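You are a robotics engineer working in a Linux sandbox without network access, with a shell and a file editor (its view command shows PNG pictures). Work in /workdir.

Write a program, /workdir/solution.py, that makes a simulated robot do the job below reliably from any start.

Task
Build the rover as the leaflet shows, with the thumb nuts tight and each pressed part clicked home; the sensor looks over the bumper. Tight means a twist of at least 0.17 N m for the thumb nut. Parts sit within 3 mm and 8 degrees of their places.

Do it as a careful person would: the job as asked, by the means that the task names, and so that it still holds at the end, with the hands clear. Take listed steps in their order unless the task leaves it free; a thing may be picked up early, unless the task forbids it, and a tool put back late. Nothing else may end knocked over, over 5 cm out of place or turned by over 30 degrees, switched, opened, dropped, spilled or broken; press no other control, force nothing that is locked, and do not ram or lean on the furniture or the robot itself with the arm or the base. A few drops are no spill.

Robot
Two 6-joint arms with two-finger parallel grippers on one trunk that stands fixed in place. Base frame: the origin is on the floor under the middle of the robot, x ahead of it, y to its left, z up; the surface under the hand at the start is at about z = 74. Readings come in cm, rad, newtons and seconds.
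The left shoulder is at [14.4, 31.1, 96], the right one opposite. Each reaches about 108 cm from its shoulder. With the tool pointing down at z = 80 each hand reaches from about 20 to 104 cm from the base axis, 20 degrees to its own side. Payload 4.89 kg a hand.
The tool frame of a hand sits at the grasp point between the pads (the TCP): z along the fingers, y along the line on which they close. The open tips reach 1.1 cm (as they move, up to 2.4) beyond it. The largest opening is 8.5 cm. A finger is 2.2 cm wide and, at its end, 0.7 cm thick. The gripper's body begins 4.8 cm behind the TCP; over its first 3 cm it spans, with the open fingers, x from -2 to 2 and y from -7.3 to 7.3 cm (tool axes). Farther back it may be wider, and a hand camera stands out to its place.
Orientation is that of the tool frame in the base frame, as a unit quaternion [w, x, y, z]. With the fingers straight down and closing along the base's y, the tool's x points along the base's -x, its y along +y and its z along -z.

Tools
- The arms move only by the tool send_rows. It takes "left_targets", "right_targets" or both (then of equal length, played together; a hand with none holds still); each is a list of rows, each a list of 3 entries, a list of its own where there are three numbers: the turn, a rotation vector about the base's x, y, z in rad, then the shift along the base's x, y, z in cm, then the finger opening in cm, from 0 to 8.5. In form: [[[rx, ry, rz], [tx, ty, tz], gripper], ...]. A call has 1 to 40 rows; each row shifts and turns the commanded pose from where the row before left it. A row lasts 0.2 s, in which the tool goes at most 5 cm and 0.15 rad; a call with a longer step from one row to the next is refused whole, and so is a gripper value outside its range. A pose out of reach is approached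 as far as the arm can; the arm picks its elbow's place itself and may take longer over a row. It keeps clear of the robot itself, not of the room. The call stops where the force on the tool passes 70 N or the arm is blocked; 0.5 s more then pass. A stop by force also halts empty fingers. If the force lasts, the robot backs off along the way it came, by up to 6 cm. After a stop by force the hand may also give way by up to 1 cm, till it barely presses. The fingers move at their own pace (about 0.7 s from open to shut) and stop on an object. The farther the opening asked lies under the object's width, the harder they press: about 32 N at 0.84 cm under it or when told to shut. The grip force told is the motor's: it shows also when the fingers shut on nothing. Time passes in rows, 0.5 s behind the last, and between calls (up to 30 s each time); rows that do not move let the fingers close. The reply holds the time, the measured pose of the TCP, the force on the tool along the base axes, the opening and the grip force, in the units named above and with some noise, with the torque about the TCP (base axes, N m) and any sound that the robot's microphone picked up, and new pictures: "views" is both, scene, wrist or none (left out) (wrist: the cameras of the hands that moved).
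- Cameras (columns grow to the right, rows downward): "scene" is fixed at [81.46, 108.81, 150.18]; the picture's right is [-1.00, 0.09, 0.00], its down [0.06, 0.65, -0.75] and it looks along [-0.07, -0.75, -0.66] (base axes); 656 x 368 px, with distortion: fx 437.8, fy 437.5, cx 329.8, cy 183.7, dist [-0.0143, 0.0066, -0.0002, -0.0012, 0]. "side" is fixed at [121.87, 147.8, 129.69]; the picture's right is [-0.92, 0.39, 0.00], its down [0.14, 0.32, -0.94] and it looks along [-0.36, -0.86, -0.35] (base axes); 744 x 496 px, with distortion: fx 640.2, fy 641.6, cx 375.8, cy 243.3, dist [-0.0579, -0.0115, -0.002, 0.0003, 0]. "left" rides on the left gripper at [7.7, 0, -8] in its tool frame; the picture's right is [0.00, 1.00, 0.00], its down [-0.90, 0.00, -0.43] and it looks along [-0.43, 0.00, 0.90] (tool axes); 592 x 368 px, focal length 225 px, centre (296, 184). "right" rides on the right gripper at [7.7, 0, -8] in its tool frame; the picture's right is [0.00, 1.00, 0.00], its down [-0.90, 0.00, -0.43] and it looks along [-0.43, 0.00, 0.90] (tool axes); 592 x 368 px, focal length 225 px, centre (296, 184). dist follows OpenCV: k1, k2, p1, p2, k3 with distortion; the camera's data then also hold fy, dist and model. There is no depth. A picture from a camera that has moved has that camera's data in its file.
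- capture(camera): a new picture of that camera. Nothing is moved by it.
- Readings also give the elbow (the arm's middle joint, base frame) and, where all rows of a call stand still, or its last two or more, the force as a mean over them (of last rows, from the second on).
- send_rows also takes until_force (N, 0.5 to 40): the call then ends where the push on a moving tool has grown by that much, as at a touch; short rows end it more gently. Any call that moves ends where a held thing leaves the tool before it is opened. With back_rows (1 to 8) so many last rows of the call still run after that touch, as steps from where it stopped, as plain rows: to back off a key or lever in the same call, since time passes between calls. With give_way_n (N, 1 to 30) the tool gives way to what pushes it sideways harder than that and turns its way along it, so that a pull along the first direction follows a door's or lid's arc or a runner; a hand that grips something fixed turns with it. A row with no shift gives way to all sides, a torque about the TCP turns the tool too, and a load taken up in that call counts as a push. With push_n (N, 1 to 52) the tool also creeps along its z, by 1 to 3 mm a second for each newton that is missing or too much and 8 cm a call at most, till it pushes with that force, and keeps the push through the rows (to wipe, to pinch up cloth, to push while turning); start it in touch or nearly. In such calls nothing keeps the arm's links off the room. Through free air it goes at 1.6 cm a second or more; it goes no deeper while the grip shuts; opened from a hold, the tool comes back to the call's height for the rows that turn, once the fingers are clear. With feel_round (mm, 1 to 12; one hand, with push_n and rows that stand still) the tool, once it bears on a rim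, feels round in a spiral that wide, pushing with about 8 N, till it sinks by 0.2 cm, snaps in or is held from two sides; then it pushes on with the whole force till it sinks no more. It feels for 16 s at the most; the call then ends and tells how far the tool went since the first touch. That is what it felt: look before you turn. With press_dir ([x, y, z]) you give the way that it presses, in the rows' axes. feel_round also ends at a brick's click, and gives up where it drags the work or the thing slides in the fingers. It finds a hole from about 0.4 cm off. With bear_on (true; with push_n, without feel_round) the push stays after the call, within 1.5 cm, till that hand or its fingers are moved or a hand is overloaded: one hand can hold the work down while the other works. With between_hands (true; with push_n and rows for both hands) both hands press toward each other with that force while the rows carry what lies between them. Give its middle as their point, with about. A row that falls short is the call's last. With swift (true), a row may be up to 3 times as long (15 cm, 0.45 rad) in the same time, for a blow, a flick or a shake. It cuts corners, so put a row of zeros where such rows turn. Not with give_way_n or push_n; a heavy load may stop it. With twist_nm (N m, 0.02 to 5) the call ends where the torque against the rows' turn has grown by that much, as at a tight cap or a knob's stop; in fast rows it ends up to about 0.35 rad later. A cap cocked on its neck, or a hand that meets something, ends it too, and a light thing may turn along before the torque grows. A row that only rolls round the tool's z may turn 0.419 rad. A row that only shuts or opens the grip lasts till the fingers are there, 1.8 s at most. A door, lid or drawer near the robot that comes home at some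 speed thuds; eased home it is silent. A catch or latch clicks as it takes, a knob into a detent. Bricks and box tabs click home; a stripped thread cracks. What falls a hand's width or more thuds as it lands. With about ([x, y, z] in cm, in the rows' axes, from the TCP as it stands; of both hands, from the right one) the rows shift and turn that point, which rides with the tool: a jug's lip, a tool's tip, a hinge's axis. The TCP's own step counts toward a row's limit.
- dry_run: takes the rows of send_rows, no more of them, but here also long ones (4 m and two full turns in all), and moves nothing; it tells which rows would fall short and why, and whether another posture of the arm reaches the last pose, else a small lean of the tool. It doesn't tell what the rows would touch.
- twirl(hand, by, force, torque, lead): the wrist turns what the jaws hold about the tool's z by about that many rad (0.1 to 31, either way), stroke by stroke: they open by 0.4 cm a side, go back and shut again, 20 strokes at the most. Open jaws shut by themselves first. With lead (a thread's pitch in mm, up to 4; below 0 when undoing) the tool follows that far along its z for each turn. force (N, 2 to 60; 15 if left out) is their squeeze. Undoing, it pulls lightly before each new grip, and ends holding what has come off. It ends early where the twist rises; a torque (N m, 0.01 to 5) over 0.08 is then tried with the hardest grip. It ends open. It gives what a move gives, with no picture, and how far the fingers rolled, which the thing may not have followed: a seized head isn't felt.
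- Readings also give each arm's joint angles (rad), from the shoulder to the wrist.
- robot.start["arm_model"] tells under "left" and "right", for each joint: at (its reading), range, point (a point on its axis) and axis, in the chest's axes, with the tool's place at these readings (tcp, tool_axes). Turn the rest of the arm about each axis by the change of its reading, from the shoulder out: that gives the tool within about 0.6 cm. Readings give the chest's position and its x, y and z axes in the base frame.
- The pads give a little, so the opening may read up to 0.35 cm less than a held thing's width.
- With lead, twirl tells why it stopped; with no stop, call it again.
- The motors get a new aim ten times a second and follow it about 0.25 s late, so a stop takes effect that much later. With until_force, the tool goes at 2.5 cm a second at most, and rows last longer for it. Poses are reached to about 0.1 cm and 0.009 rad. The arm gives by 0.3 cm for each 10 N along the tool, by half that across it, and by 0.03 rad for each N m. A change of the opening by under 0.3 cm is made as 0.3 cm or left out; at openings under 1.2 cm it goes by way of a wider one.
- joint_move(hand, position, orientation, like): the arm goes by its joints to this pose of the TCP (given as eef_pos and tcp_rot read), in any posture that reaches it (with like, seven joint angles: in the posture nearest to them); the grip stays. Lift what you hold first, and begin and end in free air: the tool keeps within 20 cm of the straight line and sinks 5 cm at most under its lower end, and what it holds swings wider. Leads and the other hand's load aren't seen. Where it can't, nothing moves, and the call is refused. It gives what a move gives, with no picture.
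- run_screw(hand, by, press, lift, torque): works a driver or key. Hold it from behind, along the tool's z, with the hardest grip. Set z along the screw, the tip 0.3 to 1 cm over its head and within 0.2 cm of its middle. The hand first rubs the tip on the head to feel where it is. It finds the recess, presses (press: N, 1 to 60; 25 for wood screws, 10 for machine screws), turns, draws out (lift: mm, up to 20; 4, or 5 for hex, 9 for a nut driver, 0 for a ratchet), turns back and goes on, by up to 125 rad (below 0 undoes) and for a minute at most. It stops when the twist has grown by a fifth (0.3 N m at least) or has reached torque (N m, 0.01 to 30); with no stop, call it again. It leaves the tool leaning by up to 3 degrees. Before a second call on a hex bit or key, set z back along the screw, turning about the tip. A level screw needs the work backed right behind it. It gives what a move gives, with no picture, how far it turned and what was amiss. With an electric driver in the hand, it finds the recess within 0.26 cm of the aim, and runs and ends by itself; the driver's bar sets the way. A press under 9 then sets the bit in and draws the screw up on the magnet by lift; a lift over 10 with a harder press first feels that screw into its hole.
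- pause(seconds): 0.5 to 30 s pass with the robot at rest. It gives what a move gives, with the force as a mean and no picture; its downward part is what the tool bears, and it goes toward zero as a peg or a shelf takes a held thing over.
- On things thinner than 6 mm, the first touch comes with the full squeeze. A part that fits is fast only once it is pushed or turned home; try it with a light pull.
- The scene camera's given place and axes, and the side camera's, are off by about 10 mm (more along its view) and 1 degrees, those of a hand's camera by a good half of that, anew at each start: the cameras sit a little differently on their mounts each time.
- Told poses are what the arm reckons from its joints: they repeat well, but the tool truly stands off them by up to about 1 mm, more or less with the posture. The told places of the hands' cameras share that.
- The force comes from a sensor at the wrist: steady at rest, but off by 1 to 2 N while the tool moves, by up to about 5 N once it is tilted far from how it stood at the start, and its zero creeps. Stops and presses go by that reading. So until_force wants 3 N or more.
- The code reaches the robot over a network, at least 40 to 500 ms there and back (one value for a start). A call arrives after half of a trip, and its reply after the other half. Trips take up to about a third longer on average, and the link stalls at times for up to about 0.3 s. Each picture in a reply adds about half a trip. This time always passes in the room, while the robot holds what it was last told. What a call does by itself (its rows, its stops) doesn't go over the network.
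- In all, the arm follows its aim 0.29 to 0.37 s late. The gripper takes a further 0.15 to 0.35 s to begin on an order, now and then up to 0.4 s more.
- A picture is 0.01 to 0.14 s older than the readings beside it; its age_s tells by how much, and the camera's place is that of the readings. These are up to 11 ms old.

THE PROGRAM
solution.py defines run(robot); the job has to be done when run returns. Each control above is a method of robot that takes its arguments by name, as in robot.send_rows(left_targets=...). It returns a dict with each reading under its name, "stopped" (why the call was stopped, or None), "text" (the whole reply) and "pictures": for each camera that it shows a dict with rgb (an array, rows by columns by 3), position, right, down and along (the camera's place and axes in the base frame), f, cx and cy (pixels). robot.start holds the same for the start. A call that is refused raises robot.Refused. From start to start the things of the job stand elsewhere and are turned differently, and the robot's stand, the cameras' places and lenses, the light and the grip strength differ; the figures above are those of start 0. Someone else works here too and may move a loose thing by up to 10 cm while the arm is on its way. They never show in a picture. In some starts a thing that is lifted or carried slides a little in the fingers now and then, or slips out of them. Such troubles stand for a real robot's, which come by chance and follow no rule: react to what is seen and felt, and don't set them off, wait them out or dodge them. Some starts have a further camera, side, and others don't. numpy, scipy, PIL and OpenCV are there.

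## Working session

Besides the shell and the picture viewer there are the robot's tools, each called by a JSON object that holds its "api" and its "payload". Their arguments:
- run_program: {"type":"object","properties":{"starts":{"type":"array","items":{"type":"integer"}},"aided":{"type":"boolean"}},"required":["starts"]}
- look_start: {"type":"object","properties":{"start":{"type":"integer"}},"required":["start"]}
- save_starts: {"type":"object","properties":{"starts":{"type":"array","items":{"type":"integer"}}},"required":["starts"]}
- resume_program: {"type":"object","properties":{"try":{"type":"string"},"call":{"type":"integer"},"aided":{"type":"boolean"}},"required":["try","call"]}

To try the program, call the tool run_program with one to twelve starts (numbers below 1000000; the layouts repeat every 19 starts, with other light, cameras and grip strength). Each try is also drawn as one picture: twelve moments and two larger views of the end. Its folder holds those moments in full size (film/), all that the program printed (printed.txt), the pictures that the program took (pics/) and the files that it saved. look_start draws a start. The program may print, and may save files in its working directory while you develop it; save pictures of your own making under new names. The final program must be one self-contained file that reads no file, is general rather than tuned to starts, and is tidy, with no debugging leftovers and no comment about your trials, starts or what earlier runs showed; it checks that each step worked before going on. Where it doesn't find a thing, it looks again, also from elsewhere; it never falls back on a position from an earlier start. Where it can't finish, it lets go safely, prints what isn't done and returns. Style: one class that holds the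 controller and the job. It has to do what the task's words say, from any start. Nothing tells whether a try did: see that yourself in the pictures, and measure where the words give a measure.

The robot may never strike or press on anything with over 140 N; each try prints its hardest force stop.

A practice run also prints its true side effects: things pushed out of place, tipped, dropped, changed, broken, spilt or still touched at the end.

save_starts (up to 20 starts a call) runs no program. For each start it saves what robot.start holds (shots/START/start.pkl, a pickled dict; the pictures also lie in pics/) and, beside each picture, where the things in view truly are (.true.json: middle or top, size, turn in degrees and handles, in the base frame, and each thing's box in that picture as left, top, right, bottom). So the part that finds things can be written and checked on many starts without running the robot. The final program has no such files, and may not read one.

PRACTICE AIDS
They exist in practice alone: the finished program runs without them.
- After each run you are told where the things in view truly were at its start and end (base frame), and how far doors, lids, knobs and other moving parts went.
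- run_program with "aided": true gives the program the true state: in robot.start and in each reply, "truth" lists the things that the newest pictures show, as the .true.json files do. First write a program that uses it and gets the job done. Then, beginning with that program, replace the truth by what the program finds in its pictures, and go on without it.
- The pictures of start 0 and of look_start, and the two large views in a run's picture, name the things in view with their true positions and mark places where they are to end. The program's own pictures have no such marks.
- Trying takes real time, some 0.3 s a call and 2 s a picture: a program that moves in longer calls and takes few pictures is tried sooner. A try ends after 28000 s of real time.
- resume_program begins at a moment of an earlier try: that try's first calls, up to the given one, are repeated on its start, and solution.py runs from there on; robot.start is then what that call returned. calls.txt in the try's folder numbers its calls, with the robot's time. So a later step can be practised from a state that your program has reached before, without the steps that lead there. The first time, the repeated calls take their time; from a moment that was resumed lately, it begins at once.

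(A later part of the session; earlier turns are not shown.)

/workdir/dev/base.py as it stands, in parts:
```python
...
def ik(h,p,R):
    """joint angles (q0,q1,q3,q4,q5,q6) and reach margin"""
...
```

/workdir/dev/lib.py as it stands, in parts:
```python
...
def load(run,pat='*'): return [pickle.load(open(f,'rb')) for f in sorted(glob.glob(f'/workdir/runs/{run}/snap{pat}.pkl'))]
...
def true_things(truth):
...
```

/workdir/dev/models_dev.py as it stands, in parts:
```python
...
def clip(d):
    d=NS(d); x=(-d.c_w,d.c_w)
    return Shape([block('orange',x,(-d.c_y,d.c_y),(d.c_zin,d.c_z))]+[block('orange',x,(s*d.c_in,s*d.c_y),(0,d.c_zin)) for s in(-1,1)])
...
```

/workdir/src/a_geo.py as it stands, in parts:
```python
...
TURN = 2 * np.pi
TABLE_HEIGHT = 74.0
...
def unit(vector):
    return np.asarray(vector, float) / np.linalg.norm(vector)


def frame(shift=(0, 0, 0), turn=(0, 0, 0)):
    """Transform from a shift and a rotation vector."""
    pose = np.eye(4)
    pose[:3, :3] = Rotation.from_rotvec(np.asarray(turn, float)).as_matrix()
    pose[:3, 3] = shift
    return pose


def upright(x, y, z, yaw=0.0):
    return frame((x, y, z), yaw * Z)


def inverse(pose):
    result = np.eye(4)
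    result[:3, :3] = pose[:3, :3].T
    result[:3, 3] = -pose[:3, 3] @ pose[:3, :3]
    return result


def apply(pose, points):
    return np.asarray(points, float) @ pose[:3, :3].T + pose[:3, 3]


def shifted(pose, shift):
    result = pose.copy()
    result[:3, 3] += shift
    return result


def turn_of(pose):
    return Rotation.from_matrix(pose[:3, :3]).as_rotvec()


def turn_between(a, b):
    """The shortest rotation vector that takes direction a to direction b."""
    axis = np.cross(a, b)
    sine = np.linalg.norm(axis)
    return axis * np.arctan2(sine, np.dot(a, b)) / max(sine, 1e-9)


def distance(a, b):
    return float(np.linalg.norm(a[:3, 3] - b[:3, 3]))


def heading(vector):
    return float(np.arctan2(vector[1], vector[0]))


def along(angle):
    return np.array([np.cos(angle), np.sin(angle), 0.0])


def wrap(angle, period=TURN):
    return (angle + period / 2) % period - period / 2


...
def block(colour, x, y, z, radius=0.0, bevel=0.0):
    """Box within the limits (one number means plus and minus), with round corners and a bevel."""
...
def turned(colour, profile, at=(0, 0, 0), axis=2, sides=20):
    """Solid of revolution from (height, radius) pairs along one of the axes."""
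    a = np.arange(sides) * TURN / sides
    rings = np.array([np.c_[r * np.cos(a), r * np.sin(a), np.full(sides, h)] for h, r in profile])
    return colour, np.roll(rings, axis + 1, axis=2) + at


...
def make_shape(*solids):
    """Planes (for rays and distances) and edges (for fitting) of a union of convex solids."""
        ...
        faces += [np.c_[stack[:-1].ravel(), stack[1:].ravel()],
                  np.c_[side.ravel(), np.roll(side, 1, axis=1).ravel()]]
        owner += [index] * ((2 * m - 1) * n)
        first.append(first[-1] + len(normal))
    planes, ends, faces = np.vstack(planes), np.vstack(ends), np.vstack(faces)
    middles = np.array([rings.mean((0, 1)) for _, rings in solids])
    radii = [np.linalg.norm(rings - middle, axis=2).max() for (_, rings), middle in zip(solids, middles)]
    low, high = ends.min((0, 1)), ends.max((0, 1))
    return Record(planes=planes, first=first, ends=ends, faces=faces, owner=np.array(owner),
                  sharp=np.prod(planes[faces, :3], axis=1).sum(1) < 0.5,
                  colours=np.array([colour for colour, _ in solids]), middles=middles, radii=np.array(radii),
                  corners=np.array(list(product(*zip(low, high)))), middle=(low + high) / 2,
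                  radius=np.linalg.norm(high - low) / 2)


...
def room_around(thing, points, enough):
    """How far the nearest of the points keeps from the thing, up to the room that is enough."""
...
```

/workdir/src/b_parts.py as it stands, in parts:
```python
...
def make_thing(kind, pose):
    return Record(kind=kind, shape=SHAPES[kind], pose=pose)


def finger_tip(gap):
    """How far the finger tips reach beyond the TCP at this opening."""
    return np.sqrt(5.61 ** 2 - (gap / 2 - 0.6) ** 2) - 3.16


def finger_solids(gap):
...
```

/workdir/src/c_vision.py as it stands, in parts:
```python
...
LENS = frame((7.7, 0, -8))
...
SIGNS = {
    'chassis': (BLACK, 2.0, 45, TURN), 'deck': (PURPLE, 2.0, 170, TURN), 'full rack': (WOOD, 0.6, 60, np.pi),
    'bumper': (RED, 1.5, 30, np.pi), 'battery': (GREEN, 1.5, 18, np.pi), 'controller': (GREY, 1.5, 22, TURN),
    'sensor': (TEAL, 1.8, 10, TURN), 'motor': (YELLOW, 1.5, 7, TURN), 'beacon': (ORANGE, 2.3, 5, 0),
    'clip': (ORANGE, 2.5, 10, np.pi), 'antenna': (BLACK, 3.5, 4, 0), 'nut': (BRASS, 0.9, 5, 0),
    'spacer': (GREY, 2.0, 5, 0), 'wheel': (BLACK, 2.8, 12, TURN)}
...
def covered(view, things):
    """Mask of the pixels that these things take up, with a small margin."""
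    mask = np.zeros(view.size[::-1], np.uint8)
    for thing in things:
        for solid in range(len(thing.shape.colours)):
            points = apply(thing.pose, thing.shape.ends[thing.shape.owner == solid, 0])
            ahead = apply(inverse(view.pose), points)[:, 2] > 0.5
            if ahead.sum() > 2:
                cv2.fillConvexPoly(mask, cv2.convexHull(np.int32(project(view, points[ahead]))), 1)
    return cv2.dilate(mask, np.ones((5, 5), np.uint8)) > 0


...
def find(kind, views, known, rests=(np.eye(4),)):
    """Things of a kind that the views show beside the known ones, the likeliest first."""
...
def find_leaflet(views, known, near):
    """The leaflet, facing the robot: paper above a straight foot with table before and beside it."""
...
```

```bash
cd /workdir
python3 - <<'E'
import pickle,numpy as np
for k in (0,1,5,9,14):
    s=pickle.load(open(f'shots/{k}/start.pkl','rb')); print(k,s['chest position'],s['left_eef_pos'],s['right_eef_pos'],s['left_finger_gap'],s['left_tcp_rot'],list(s['pictures']))
for j in s['arm_model']['left']['joints'] if 'joints' in s['arm_model']['left'] else s['arm_model']['left']: print(j)
print(s['text'][:1500])
E
```

```text
0 [0.01, -0.01, 96.01] [42.79, 53.47, 105.33] [47.04, 6.28, 105.84] 8.51 [0.0, 0.0, 1.0, 0.0] ['scene', 'right', 'left', 'side']
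1 [-0.0, 0.01, 96.0] [50.51, 53.37, 100.51] [56.02, 2.34, 106.16] 8.53 [0.0, 0.0, 1.0, 0.0] ['scene', 'right', 'left', 'side']
5 [-0.0, 0.01, 96.0] [57.78, 51.8, 105.4] [56.02, 0.14, 103.0] 8.51 [0.0, 0.0, 1.0, 0.0] ['scene', 'right', 'left', 'side']
9 [-0.02, 0.01, 96.0] [44.2, 50.72, 103.38] [56.01, 0.78, 104.35] 8.51 [0.0, 0.0, 1.0, 0.0] ['scene', 'right', 'left', 'side']
14 [0.0, 0.01, 96.0] [53.27, 54.75, 104.7] [55.87, 4.26, 102.76] 8.51 [-0.001, -0.001, 1.0, 0.0] ['scene', 'right', 'left', 'side']
at
range
point
axis
slides
tcp
tool_axes
t: 0.0
left_eef_pos: [53.27, 54.75, 104.7]
left_tcp_rot: [-0.001, -0.001, 1.0, 0.0]
left_contact_force: [0.0, 0.0, 0.0]
left_wrist_torque: [0.0, 0.0, 0.0]
left_finger_gap: 8.51
left_grip_force: 0.1
left_joint angles: [-0.541, -0.021, 0.0, 1.84, 1.817, 1.571, -0.539]
left_elbow: [5.6, 40.89, 138.52]
right_eef_pos: [55.87, 4.26, 102.76]
right_tcp_rot: [-0.001, 0.001, 1.0, 0.0]
right_contact_force: [0.0, 0.0, 0.0]
right_wrist_torque: [0.0, 0.0, 0.0]
right_finger_gap: 8.51
right_grip_force: 0.0
right_joint angles: [0.55, 0.443, 0.0, 1.318, 1.759, 1.571, 0.552]
right_elbow: [21.19, -31.9, 134.39]
chest position: [0.0, 0.01, 96.0]
chest axes: [[1.0, 0.0, 0.0], [0.0, 1.0, 0.0], [0.0, 0.0, 1.0]]
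```

```bash
cd /workdir && python3 - <<'E'
import pickle,numpy as np
s=pickle.load(open(f'shots/0/start.pkl','rb'))
for h in('left','right'): print(s['arm_model'][h]['range'],s['arm_model'][h]['point'])
E
```

```text
[[-2.96706, 2.96706], [-1.65806, 1.95477], [0.0, 0.0], [0.03491, 2.86234], [-1.15192, 4.76475], [-2.96706, 2.96706], [-3.05433, 3.05433]] [[6.0, 42.0, 0.0], [14.44, 31.08, 0.0], [14.44, 31.08, 0.0], [-3.4, 33.86, 40.65], [27.11, 57.43, 33.54], [34.88, 47.38, 33.54], [42.79, 53.49, 23.54]]
[[-2.96706, 2.96706], [-1.65806, 1.95477], [0.0, 0.0], [0.03491, 2.86234], [-1.15192, 4.76475], [-2.96706, 2.96706], [-3.05433, 3.05433]] [[6.0, -42.0, 0.0], [-2.39, -31.04, 0.0], [-2.39, -31.04, 0.0], [16.07, -33.41, 40.39], [46.79, -9.89, 34.03], [39.07, 0.19, 34.03], [47.02, 6.27, 24.04]]
```

```bash
cd /workdir && cat > src/d_arm.py <<'E'
# ------------------------------------------------------------------------------------ the arms

SHOULDERS = {'left': np.array([6.0, 42.0, 96.0]), 'right': np.array([6.0, -42.0, 96.0])}
UPPER_ARM, FOREARM, WRIST_OFFSET, WRIST_LINK, TOOL_LENGTH = 42.5, 39.2, 13.4, 10.0, 24.2
ARM_RADIUS = 6.0


def posture(hand, tool):
    """The arm at this tool pose: reach to spare, roll and bend of the wrist, and points along it."""
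    mirror = np.array([1, 1 if hand == 'left' else -1, 1])
    wrist = (apply(tool, -TOOL_LENGTH * Z) - SHOULDERS[hand]) * mirror
    plane = frame(turn=(heading(wrist) + np.arcsin(WRIST_OFFSET / max(np.hypot(*wrist[:2]), 20))) * Z)[:3, :3]
    wrist, axes = wrist @ plane, plane.T @ (tool[:3, :3] * np.outer(mirror, mirror))
    link = unit([-axes[2, 2], 0, axes[0, 2]])
    knee = (wrist - WRIST_LINK * link) * [1, 0, 1]
    stretch = np.linalg.norm(knee)
    bend = np.arccos(min(1, (stretch ** 2 + UPPER_ARM ** 2 - FOREARM ** 2) / (2 * stretch * UPPER_ARM)))
    elbow = UPPER_ARM * apply(frame(turn=-bend * Y), knee / stretch)
    chain = np.array([elbow, knee, wrist - WRIST_LINK * link, wrist, wrist + 9 * axes[:, 2]])
    return Record(spare=UPPER_ARM + FOREARM - stretch, askew=abs(axes[1, 2]),
                  roll=np.arctan2(link @ axes[:, 1], -link @ axes[:, 0]) * mirror[1],
                  chain=chain @ plane.T * mirror + SHOULDERS[hand])


def reachable(hand, tool, spare=0.8):
    arm = posture(hand, tool)
    return spare < arm.spare < 60 and abs(arm.roll) < 2.9 and arm.askew < 0.9


@lru_cache(maxsize=None)
def gripper_shape(gap):
    """The fingers as they are, and the body and the camera with a margin."""
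    return make_shape(*finger_solids(gap), block(BLACK, 2.1, 4.1, (-9.5, -4.8)),
                      turned(BLACK, [(-16, 4.4), (-8.5, 4.4)], sides=10), block(BLACK, (-6.2, 10.8), 2.8, (-12.5, -7.2)))


@lru_cache(maxsize=None)
def surface(kind):
    """Points all over the surface of a kind of thing."""
    shape = SHAPES[kind]
    spacing = max(0.35, shape.radius / 22)
    points = []
    for rings in shape.rings:
        rings = np.array([rings[0] * 0 + rings[0].mean(0), *rings, rings[-1] * 0 + rings[-1].mean(0)])
        for a, b, c, d in zip(*[r.reshape(-1, 3) for side in (rings[:-1], rings[1:])
                                for r in (side, np.roll(side, 1, axis=1))]):
            u, v = (np.linspace(0, 1, 2 + int(np.linalg.norm(sides, axis=1).max() / spacing))
                    for sides in ([a - b, c - d], [a - c, b - d]))
            near, far = a + np.outer(u, b - a), c + np.outer(u, d - c)
            points.append((near + v[:, None, None] * (far - near)).reshape(-1, 3))
    points = np.vstack(points)
    return points[np.unique(np.rint(points / (0.6 * spacing)), axis=0, return_index=True)[1]]


def cloud_of(things):
    return np.vstack([np.zeros((0, 3))] + [apply(thing.pose, surface(thing.kind)) for thing in things])


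def above_table(thing):
    return (thing.shape.ends[:, 0] @ thing.pose[2, :3]).min() + thing.pose[2, 3] - TABLE_HEIGHT


def clearance(hand, tool, gap, cloud, enough=1.0):
    """The room that gripper and arm keep from the table and the points, up to what is enough."""
    gripper = Record(shape=gripper_shape(round(gap, 1)), pose=tool)
    chain = posture(hand, tool).chain
    room = min(room_around(gripper, cloud, enough), chain[:, 2].min() - ARM_RADIUS - TABLE_HEIGHT,
               above_table(gripper) + 0.75 * (above_table(gripper) > 0.2))
    high = cloud[cloud[:, 2] > chain[:, 2].min() - ARM_RADIUS - enough]
    for a, b in zip(chain, chain[1:]) if len(high) else ():
        share = np.clip((high - a) @ (b - a) / ((b - a) @ (b - a)), 0, 1)
        room = min(room, np.linalg.norm(high - a - np.outer(share, b - a), axis=1).min() - ARM_RADIUS)
    return room


def route(hand, start, goal, stride):
    """Poses from start to goal, a row apart; the tool rolls the way that the wrist allows."""
    swing = turn_between(start[:3, 2], goal[:3, 2])
    roll = turn_of(inverse(frame(turn=swing) @ start) @ goal)[2]
    allowed = posture(hand, goal).roll - posture(hand, start).roll
    roll = allowed + wrap(roll - allowed)
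    count = int(np.ceil(max(distance(start, goal) / stride, np.hypot(np.linalg.norm(swing), roll) / 0.145, 1)))
    poses = []
    for share in np.arange(1, count + 1) / count:
        poses.append(frame(turn=share * swing) @ start @ frame(turn=share * roll * Z))
        poses[-1][:3, 3] = (1 - share) * start[:3, 3] + share * goal[:3, 3]
    return poses


def pointing(yaw, lean=0.0):
    """The tool pointing down, but leaning toward yaw, with the camera on the far side from that."""
    return frame(turn=yaw * Z) @ frame(turn=(np.pi - lean) * Y)


def backed(tool, way):
    """The tool drawn back along its fingers."""
    return tool @ frame(-way * Z)


def vantage(point, away, yaw, lean):
    """The tool pose from which the camera sees the point, clear of the fingers, from so far away."""
    tool = pointing(yaw, lean)
    return shifted(tool, point - apply(tool @ LENS, away * unit([0, -0.15, 1])))


def outward(hand, point):
    return heading(point - SHOULDERS[hand])


# ------------------------------------------------------------------------------------ grips

def pinch(axis, width, middle, bite=None):
    """Two faces to hold a part by, across an axis (None: any level one), around a middle.

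    bite is how far the finger tips go below that middle when the part is put in its place;
    without it the pinch only serves to carry the part.
    """
    return Record(axes=[axis] if axis is not None else [along(a) for a in np.arange(12) * TURN / 24],
                  width=width, middle=np.array(middle, float), bite=bite)


PINCHES = {
    'motor': [pinch(Y, 2.4, (0.45, 0, 1.5), 0.3), pinch(Y, 2.4, (-1.7, 0, 1.0))],
    'clip': [pinch(Y, 4.2, (0, 0, 2.3), 0.4), *[pinch(X, 1.8, (0, 1.3 * s, 2.4)) for s in SIDES]],
    'wheel': [pinch(Y, 5.6, (0, 0, 0), 0.9), pinch(X, 1.8, (0, 0, 1.0))],
    'bumper': [pinch(Y, 2.2, (0, 0, 1.2), 0.7), *[pinch(Y, 2.2, (2.5 * s, 0, 1.2)) for s in SIDES]],
    'battery': [pinch(X, 7.0, (0, 0, 1.4), 0.35), *[pinch(Y, 3.4, (x, 0, 1.3)) for x in (0, -1.3, 1.3)]],
    'spacer': [pinch(None, 1.6, (0, 0, 2.4), 0.4)],
    'deck': [pinch(Y, 1.2, (0, 0.3, 0.95), 0.4)],
    'nut': [pinch(None, 2.4, (0, 0, 0.6), 0.35)],
    'sensor': [pinch(X, 4.2, (0, 0, 1.9), 0.4), pinch(Y, 2.1, (0, -0.25, 1.8))],
    'controller': [pinch(Y, 4.8, (0, 0, 1.1), 0.6), pinch(X, 5.6, (0, 0, 1.1), 0.6)],
    'antenna': [pinch(None, 1.45, (0, 0, 2.0), 0.8)],
    'beacon': [pinch(None, 2.2, (0, 0, 1.2), 0.8)],
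}


def grips_of(pinch, pitch, bite):
    """Tool poses, in the part's frame, that come down on a pinch turned by pitch about its axis."""
    for axis, side in product(pinch.axes, SIDES):
        fingers = apply(frame(turn=pitch * axis), -Z)
        pose = frame(pinch.middle + (bite - finger_tip(pinch.width)) * fingers)
        pose[:3, :3] = np.c_[np.cross(side * axis, fingers), side * axis, fingers]
        yield Record(pose=pose, width=pinch.width, opening=min(pinch.width + 1.4, 8.5),
                     release=min(pinch.width + 0.7, 8.5))


def lean_of(tool):
    return float(np.arccos(np.clip(-tool[2, 2], -1, 1)))


def grip_cost(tool, gap, cloud, least):
    """How awkward it is to come down into this pose; inf where it can't be done."""
    if not all(reachable('left', backed(tool, way), 0.4) for way in (0, 4)):
        return np.inf
    room = min(clearance('left', backed(tool, way), gap, cloud) for way in (0, 1.5, 3.5))
    return 2 * (1 - room) + 0.1 * posture('left', tool).roll ** 2 if room > least else np.inf


def seating_grips(thing, target, cloud):
    """The best grip to pick the thing up by, and the same as it is to be at the target; or None."""
    options = []
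    alike = SIGNS[thing.kind][3] < TURN
    for pinch in PINCHES[thing.kind]:
        grips = list(grips_of(pinch, 0, pinch.bite)) if pinch.bite and thing.pose[2, 2] > 0.98 else []
        picks = [grip_cost(thing.pose @ grip.pose, grip.opening, cloud, 0.3) for grip in grips]
        places = [grip_cost(target @ grip.pose, grip.release, cloud, 0.05) for grip in grips]
        options += [(picks[i] + places[k], grips[i], grips[k])
                    for i, k in product(range(len(grips)), repeat=2) if alike or i == k]
    cost, pick, place = min(options, key=lambda option: option[0], default=(np.inf, None, None))
    return (pick, place) if cost < np.inf else None


def carrying_grip(thing, cloud):
    """A grip, leaning as little as may be, to pick the thing up by and set it down upright."""
    options = []
    for (rank, pinch), pitch, bite in product(enumerate(PINCHES[thing.kind]), np.radians(np.arange(-60, 61, 5)),
                                              (1.2, 0.9, 0.6, 0.3)):
        for grip in grips_of(pinch, pitch, bite):
            tool = thing.pose @ grip.pose
            lean = max(lean_of(tool), abs(pitch))
            if lean < 1.1 and abs(tool[2, 1]) < 0.2:
                options.append((2 * lean + 0.8 * (1.2 - bite) + 0.3 * min(rank, 1), grip, tool))
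    best = (np.inf, None)
    for base, grip, tool in sorted(options, key=lambda option: option[0]):
        if base >= best[0]:
            break
        cost = base + grip_cost(tool, grip.opening, cloud, 0.2)
        if cost < best[0] and above_table(Record(shape=gripper_shape(grip.width), pose=tool)) > 0.2:
            best = (cost, grip)
    return best[1]


E
python3 - <<'E'
s=open('/workdir/src/a_geo.py').read()
s=s.replace("return Record(planes=planes, first=first,","return Record(rings=[rings for _, rings in solids], planes=planes, first=first,")
open('/workdir/src/a_geo.py','w').write(s)
s=open('/workdir/src/c_vision.py').read()
s=s.replace('''        for solid in range(len(thing.shape.colours)):
            points = apply(thing.pose, thing.shape.ends[thing.shape.owner == solid, 0])
''','''        for rings in thing.shape.rings:
            points = apply(thing.pose, rings.reshape(-1, 3))
''')
open('/workdir/src/c_vision.py','w').write(s)
E
cat > dev/g1.py <<'E'
from lib import *
from base import ik
T=pointing(.3,.5); T[:3,3]=(90,30,80); print(vars(posture('left',T)),ik('left',T[:3,3],T[:3,:3]))
T=pointing(.3,.5); T[:3,3]=(70,10,80); print(vars(posture('right',T)),ik('right',T[:3,3],T[:3,:3]))
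for h in SHOULDERS: print(posture(h,T@frame(turn=.2*Z)).roll-posture(h,T).roll)
print({k:len(surface(k)) for k in SHAPES})
SE={'motor':[upright(3.975,0,1.65),upright(-3.975,0,1.65,np.pi)],'clip':[upright(4.5,0,1.5),upright(-4.5,0,1.5)],'wheel':[upright(7.15,0,2.85),upright(-7.15,0,2.85,np.pi)],'bumper':[upright(0,-7.5,1.5)],'battery':[upright(0,4.7,1.5)],'spacer':[upright(x,y,1.5) for x,y in STUDS],'deck':[upright(0,1.7,5.1)],'nut':[upright(x,y,5.5) for x,y in STUDS],'sensor':[upright(0,-4.8,5.5)],'controller':[upright(0,2,5.5)],'beacon':[upright(-4.2,7.4,5.5)],'antenna':[upright(4.2,7.4,5.5)]}
for k in range(1,13):
    M,T=pickle.load(open(f'w{k}.pkl','rb')); T=[make_thing(*a) for a in T]; ch=T[0]
    r=[t for t in T if t.kind=='full rack'][0]; r.kind='rack'; r.shape=SHAPES['rack']
    if r.pose[0,0]<0: r.pose=r.pose@frame(turn=np.pi*Z)
    T+=[make_thing('wheel',r.pose@upright(*s,np.pi*(s[0]<0))) for s in RACK_SLOTS]
    out=[]; t0=time.time()
    for kind,seats in SE.items():
        for t,seat in zip(sorted([t for t in T if t.kind==kind],key=lambda t:t.pose[0,3]),seats):
            cloud=cloud_of([o for o in T if o is not t]); tg=ch.pose@seat
            g=seating_grips(t,tg,cloud)
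            if not g:
                c=carrying_grip(t,cloud); rad=np.linalg.norm(t.pose[:2,3]-(6,42))
                out.append(f'{kind} r{rad:.0f} '+(f'lean{np.degrees(lean_of(t.pose@c.pose)):.0f} w{c.width}' if c else 'NONE'))
                t.pose=upright(60,45,t.pose[2,3],.5)
                if not seating_grips(t,tg,cloud): out.append('NOSEAT')
            t.pose=tg
    print(k,round(time.time()-t0),out)
E
cd dev; python3 g1.py
```

```text
{'spare': np.float64(17.26300192371849), 'askew': np.float64(0.1543308369474953), 'roll': np.float64(-0.2899729666692465), 'chain': array([[ 40.045,  41.055, 121.422],
       [ 70.409,  40.213,  96.643],
       [ 70.037,  26.818,  96.643],
       [ 78.916,  26.571, 101.237],
       [ 83.038,  27.846,  93.339]])} (array([0.028, 0.93 , 1.325, 2.732, 1.726, 0.29 ]), np.float64(17.26300192371849))
{'spare': np.float64(19.970922178912907), 'askew': np.float64(0.12091334999510846), 'roll': np.float64(0.2248563099485966), 'chain': array([[ 33.88 , -24.716, 123.023],
       [ 58.463,  -9.476,  96.564],
       [ 51.402,   1.913,  96.564],
       [ 58.916,   6.571, 101.237],
       [ 63.038,   7.846,  93.339]])} (array([0.555, 0.882, 1.43 , 2.798, 1.692, 0.225]), np.float64(19.970922178912907))
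0.2
0.20000000000000004
{'chassis': 4427, 'motor': 977, 'clip': 606, 'wheel': 1250, 'rack': 3760, 'full rack': 6356, 'bumper': 1526, 'battery': 1241, 'spacer': 282, 'deck': 4115, 'nut': 274, 'sensor': 736, 'controller': 1335, 'antenna': 492, 'beacon': 423, 'leaflet': 2105}
1 4 ['motor r94 lean20 w2.4', 'wheel r102 lean35 w5.6', 'wheel r106 NONE', 'battery r100 lean15 w3.4']
2 3 ['motor r102 lean35 w2.4', 'wheel r103 lean35 w1.8', 'wheel r106 lean55 w1.8', 'battery r95 lean5 w3.4']
3 4 ['motor r99 lean25 w2.4', 'wheel r102 lean30 w5.6', 'wheel r108 NONE', 'battery r94 lean10 w7.0']
4 3 ['motor r100 lean20 w2.4', 'wheel r100 lean20 w5.6', 'wheel r105 lean40 w5.6', 'battery r94 lean5 w3.4']
5 3 ['motor r93 lean5 w2.4', 'wheel r103 lean50 w1.8', 'wheel r107 NONE', 'battery r98 lean20 w7.0']
6 3 ['motor r96 NONE', 'clip r92 lean0 w4.2', 'wheel r100 lean25 w5.6', 'wheel r105 lean45 w5.6', 'battery r99 lean15 w3.4']
7 3 ['motor r94 lean5 w2.4', 'wheel r102 lean35 w1.8', 'wheel r106 lean55 w1.8']
8 3 ['motor r98 lean20 w2.4', 'wheel r101 lean40 w5.6', 'wheel r105 NONE', 'battery r100 lean15 w3.4']
9 4 ['motor r92 lean5 w2.4', 'motor r96 lean20 w2.4', 'wheel r104 lean40 w1.8', 'wheel r107 NONE', 'battery r96 lean10 w3.4']
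10 4 ['motor r98 NONE', 'wheel r102 lean30 w5.6', 'wheel r107 NONE', 'battery r98 lean20 w7.0']
11 3 ['motor r97 lean15 w2.4', 'wheel r102 lean30 w5.6', 'wheel r107 NONE', 'battery r94 lean5 w3.4']
12 4 ['motor r98 NONE', 'wheel r101 lean25 w5.6', 'wheel r106 lean45 w5.6', 'battery r96 lean10 w3.4']
```

```bash
cd /workdir && cat > dev/g2.py <<'E'
from lib import *
# best spare for far wheels over all 19 layouts
for k in range(19):
    f=[f for f in glob.glob(f'/workdir/shots/{k}/pics/*scene.true.json')][0]
    T=true_things(json.load(open(f))['things']); W=sorted([t for t in T if t.kind=='wheel'],key=lambda t:t.pose[0,3])
    if not W: print(k,'none'); continue
    w=W[-1]
    if w.pose[0,0]<0: w.pose=w.pose@frame(turn=np.pi*Z)
    rad=np.linalg.norm(w.pose[:2,3]-(6,42)); off=np.degrees(heading(w.pose[:3,0])-outward('left',w.pose[:3,3]))
    res=[]
    for name,P,bite in(('tread',[pinch(apply(frame(turn=r*X),Y),5.6,(-.3,0,0)) for r in np.radians(np.arange(-45,46,5))],.4),('face',[pinch(X,1.8,(0,0,0))],-1.2)):
        best=(-9,)
        for p in P:
            for pitch in np.radians(np.arange(-65,66,5)):
                for g in grips_of(p,pitch,bite):
                    if name=='tread':
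                        ax=p.axes[0]; fingers=apply(frame(turn=pitch*ax),np.cross(ax,X)); s=np.sign(g.pose[:3,1]@ax)
                        g.pose=frame(p.middle+(bite-finger_tip(5.6))*fingers); g.pose[:3,:3]=np.c_[np.cross(s*ax,fingers),s*ax,fingers]
                    tool=w.pose@g.pose; a=posture('left',tool)
                    if abs(a.roll)<2.9 and a.spare>best[0] and lean_of(tool)<1.05: best=(round(a.spare,2),int(np.degrees(pitch)),int(np.degrees(np.arcsin(p.axes[0][2]))),int(np.degrees(lean_of(tool))),round(a.chain[:,2].min(),1))
        res.append((name,*map(float,best)))
    print(k,len(W),f'r{rad:.1f} off{off:.0f}',res)
E
cd dev; python3 g2.py
```

```text
0 2 r106.5 off27 [('tread', 2.62, -45.0, -40.0, 57.0, 83.3), ('face', -5.64, -59.0, 0.0, 59.0, 87.0)]
1 2 r106.1 off36 [('tread', 3.08, -45.0, -45.0, 60.0, 81.9), ('face', -2.76, -59.0, 0.0, 59.0, 87.0)]
2 2 r105.9 off55 [('tread', 2.77, -29.0, -45.0, 52.0, 85.5), ('face', 1.52, -55.0, 0.0, 55.0, 87.0)]
3 2 r107.6 off22 [('tread', 1.57, -50.0, -35.0, 58.0, 82.8), ('face', -8.7, -59.0, 0.0, 59.0, 87.0)]
4 2 r105.1 off15 [('tread', 4.09, -55.0, -25.0, 58.0, 82.5), ('face', -8.96, -55.0, 0.0, 55.0, 88.4)]
5 2 r107.6 off44 [('tread', 1.45, -35.0, -45.0, 54.0, 84.4), ('face', -2.25, -59.0, 0.0, 59.0, 85.6)]
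6 2 r105.2 off20 [('tread', 4.0, -50.0, -35.0, 58.0, 82.8), ('face', -7.01, -59.0, 0.0, 59.0, 87.0)]
7 2 r105.7 off54 [('tread', 3.02, -29.0, -45.0, 52.0, 85.5), ('face', 1.59, -55.0, 0.0, 55.0, 87.1)]
8 2 r104.9 off45 [('tread', 4.1, -35.0, -45.0, 54.0, 84.4), ('face', 0.66, -59.0, 0.0, 59.0, 85.5)]
9 2 r107.2 off51 [('tread', 1.59, -29.0, -45.0, 52.0, 85.5), ('face', -0.54, -55.0, 0.0, 55.0, 87.4)]
10 2 r107.1 off20 [('tread', 2.05, -50.0, -35.0, 58.0, 82.8), ('face', -8.96, -59.0, 0.0, 59.0, 87.0)]
11 2 r107.2 off21 [('tread', 1.96, -50.0, -35.0, 58.0, 82.8), ('face', -8.5, -59.0, 0.0, 59.0, 87.0)]
12 2 r106.1 off13 [('tread', 3.12, -55.0, -25.0, 58.0, 82.5), ('face', -9.0)]
13 2 r105.7 off47 [('tread', 3.27, -35.0, -45.0, 54.0, 84.4), ('face', 0.2, -55.0, 0.0, 55.0, 87.9)]
14 2 r106.6 off47 [('tread', 2.29, -35.0, -45.0, 54.0, 84.4), ('face', -0.7, -55.0, 0.0, 55.0, 87.9)]
15 2 r103.4 off32 [('tread', 5.76, -45.0, -45.0, 60.0, 81.9), ('face', -0.99, -59.0, 0.0, 59.0, 87.0)]
16 2 r106.1 off63 [('tread', 2.22, -20.0, -45.0, 48.0, 87.3), ('face', 2.71, -59.0, 0.0, 59.0, 83.7)]
17 2 r107.6 off17 [('tread', 1.54, -55.0, -25.0, 58.0, 82.5), ('face', -9.0)]
18 2 r102.4 off39 [('tread', 6.77, -40.0, -45.0, 57.0, 83.2), ('face', 1.81, -59.0, 0.0, 59.0, 86.7)]
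```

```bash
cd /workdir && python3 - <<'E'
s=open('src/d_arm.py').read()
i=s.index('def pinch('); j=s.index('def lean_of')
s=s[:i]+'''def pinch(width, middle, turns, seating=None, bites=(1.2, 0.9, 0.6, 0.3)):
    """Two faces to hold a part by: across its y axis, turned by any one of the turns.

    A bite is how far the finger tips go past the middle. The seating one is for putting the
    part in its place; a pinch without it only serves to carry the part.
    """
    return Record(width=width, frames=[frame(middle, turn) for turn in turns], seating=seating, bites=bites)


ACROSS, ENDWISE = [0 * Z], [TURN / 4 * Z]
ALL_ROUND = np.outer(np.radians(range(0, 180, 15)), Z)
PINCHES = {
    'motor': [pinch(2.4, (0.45, 0, 1.5), ACROSS, 0.3), pinch(2.4, (-1.7, 0, 1.0), ACROSS),
              pinch(6.75, (0, 0, 1.2), ENDWISE, bites=(0.7, 0.4))],
    'clip': [pinch(4.2, (0, 0, 2.3), ACROSS, 0.4), *[pinch(1.8, (0, 1.3 * s, 2.4), ENDWISE) for s in SIDES]],
    'wheel': [pinch(5.6, (0, 0, 0), ACROSS, 0.9),
              *[pinch(5.6, (x, 0, 0), np.outer(np.radians(range(-35, 36, 5)), X), bites=(0.8, 0.4))
                for x in (-0.4, 0.4)],
              pinch(1.8, (0, 0, 0), ENDWISE, bites=(0.3, -0.4, -1.0, -1.4))],
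    'bumper': [pinch(2.2, (0, 0, 1.2), ACROSS, 0.7), *[pinch(2.2, (2.5 * s, 0, 1.2), ACROSS) for s in SIDES]],
    'battery': [pinch(7.0, (0, 0, 1.4), ENDWISE, 0.35), *[pinch(3.4, (x, 0, 1.3), ACROSS) for x in (0, -1.3, 1.3)]],
    'spacer': [pinch(1.6, (0, 0, 2.4), ALL_ROUND, 0.4)],
    'deck': [pinch(1.2, (0, 0.3, 0.95), ACROSS, 0.4)],
    'nut': [pinch(2.4, (0, 0, 0.6), ALL_ROUND, 0.35)],
    'sensor': [pinch(4.2, (0, 0, 1.9), ENDWISE, 0.4), pinch(2.1, (0, -0.25, 1.8), ACROSS)],
    'controller': [pinch(4.8, (0, 0, 1.1), ACROSS, 0.6), pinch(5.6, (0, 0, 1.1), ENDWISE, 0.6)],
    'antenna': [pinch(1.45, (0, 0, 2.0), ALL_ROUND, 0.8)],
    'beacon': [pinch(2.2, (0, 0, 1.2), ALL_ROUND, 0.8)],
}


def grips_of(faces, pitch, bite):
    """Tool poses, in the part's frame, that take a pinch at a pitch about its axis, either way round."""
    reach = frame(turn=(np.pi + pitch) * Y) @ frame((bite - finger_tip(faces.width)) * Z)
    return [Record(pose=base @ reach @ frame(turn=side * Z), width=faces.width,
                   opening=min(faces.width + 1.3, 8.5), release=min(faces.width + 0.7, 8.5))
            for base in faces.frames for side in (0, np.pi)]


'''+s[j:]
s=s.replace('''    for pinch in PINCHES[thing.kind]:
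        grips = list(grips_of(pinch, 0, pinch.bite)) if pinch.bite and thing.pose[2, 2] > 0.98 else []
''','''    for faces in PINCHES[thing.kind]:
        grips = grips_of(faces, 0, faces.seating) if faces.seating and thing.pose[2, 2] > 0.98 else []
''')
s=s.replace('''    for (rank, pinch), pitch, bite in product(enumerate(PINCHES[thing.kind]), np.radians(np.arange(-60, 61, 5)),
                                              (1.2, 0.9, 0.6, 0.3)):
        for grip in grips_of(pinch, pitch, bite):
            tool = thing.pose @ grip.pose
            lean = max(lean_of(tool), abs(pitch))
            if lean < 1.1 and abs(tool[2, 1]) < 0.2:
                options.append((2 * lean + 0.8 * (1.2 - bite) + 0.3 * min(rank, 1), grip, tool))
''','''    for (rank, faces), pitch in product(enumerate(PINCHES[thing.kind]), np.radians(range(-60, 61, 5))):
        for bite in faces.bites:
            for grip in grips_of(faces, pitch, bite):
                tool = thing.pose @ grip.pose
                lean = max(lean_of(tool), abs(pitch))
                if lean < 1.1:
                    options.append((2 * lean + 0.8 * (1.2 - bite) + 0.3 * min(rank, 1), grip, tool))
''')
s=s.replace('''    if not all(reachable('left', backed(tool, way), 0.4) for way in (0, 4)):
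        return np.inf
''','''    if not all(reachable('left', backed(tool, way), 0.2) for way in (0, 4)):
        return np.inf
    arm = posture('left', tool)
''')
s=s.replace("return 2 * (1 - room) + 0.1 * posture('left', tool).roll ** 2 if room > least else np.inf","return 2 * (1 - room) + 0.1 * arm.roll ** 2 + 0.6 * max(1.5 - arm.spare, 0) if room > least else np.inf")
open('src/d_arm.py','w').write(s)
E
cd dev; sed -i "s/w{c.width}' if c/w{c.width} s{posture(\"left\",t.pose@c.pose).spare:.1f} c{clearance(\"left\",t.pose@c.pose,c.opening,cloud):.1f}' if c/" g1.py; python3 g1.py | tail -12
```

```text
1 7 ['motor r94 lean10 w6.75 s2.5 c1.0', 'wheel r102 lean40 w5.6 s1.7 c1.0', 'wheel r106 lean42 w5.6 s0.7 c0.9', 'battery r100 lean20 w3.4 s2.4 c1.0']
2 8 ['motor r102 lean35 w2.4 s0.5 c1.0', 'wheel r103 lean28 w5.6 s0.8 c0.9', 'wheel r106 lean38 w5.6 s0.7 c0.4', 'battery r95 lean10 w3.4 s2.4 c1.0']
3 8 ['motor r99 lean30 w6.75 s1.9 c1.0', 'wheel r102 lean35 w5.6 s1.8 c1.0', 'wheel r108 lean50 w5.6 s0.3 c1.0', 'battery r94 lean5 w3.4 s1.3 c1.0']
4 5 ['motor r100 lean25 w2.4 s2.7 c1.0', 'wheel r100 lean25 w5.6 s2.2 c1.0', 'wheel r105 lean45 w5.6 s1.4 c1.0', 'battery r94 lean5 w3.4 s2.0 c1.0']
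5 9 ['motor r93 lean10 w2.4 s1.6 c1.0', 'wheel r103 lean33 w5.6 s1.1 c1.0', 'wheel r107 lean45 w5.6 s0.3 c0.3', 'battery r98 lean20 w7.0 s1.9 c1.0']
6 5 ['motor r96 lean15 w6.75 s2.3 c1.0', 'wheel r100 lean25 w5.6 s1.8 c1.0', 'wheel r105 lean50 w5.6 s1.5 c1.0', 'battery r99 lean20 w3.4 s2.2 c1.0']
7 10 ['motor r94 lean10 w2.4 s2.8 c1.0', 'wheel r102 lean28 w5.6 s1.2 c0.9', 'wheel r106 lean38 w5.6 s1.0 c0.4']
8 10 ['motor r98 lean20 w2.4 s1.5 c1.0', 'wheel r101 lean27 w5.6 s1.2 c1.0', 'wheel r105 lean38 w5.6 s0.3 c0.9', 'battery r100 lean20 w3.4 s2.5 c1.0']
9 12 ['motor r92 lean5 w2.4 s1.9 c1.0', 'motor r96 lean15 w6.75 s1.6 c1.0', 'wheel r104 lean36 w5.6 s1.2 c0.7', 'wheel r107 NONE', 'battery r96 lean10 w3.4 s1.7 c1.0']
10 8 ['motor r98 lean15 w6.75 s0.8 c1.0', 'wheel r102 lean30 w5.6 s1.3 c1.0', 'wheel r107 lean50 w5.6 s0.7 c1.0', 'battery r98 lean25 w7.0 s2.4 c1.0']
11 8 ['motor r97 lean20 w2.4 s1.9 c1.0', 'wheel r102 lean35 w5.6 s2.0 c1.0', 'wheel r107 lean50 w5.6 s0.3 c1.0', 'battery r94 lean5 w3.4 s1.8 c1.0']
12 7 ['motor r98 lean15 w6.75 s0.9 c1.0', 'wheel r101 lean25 w5.6 s1.4 c1.0', 'wheel r106 lean50 w5.6 s1.2 c1.0', 'battery r96 lean15 w3.4 s3.0 c0.9']
```

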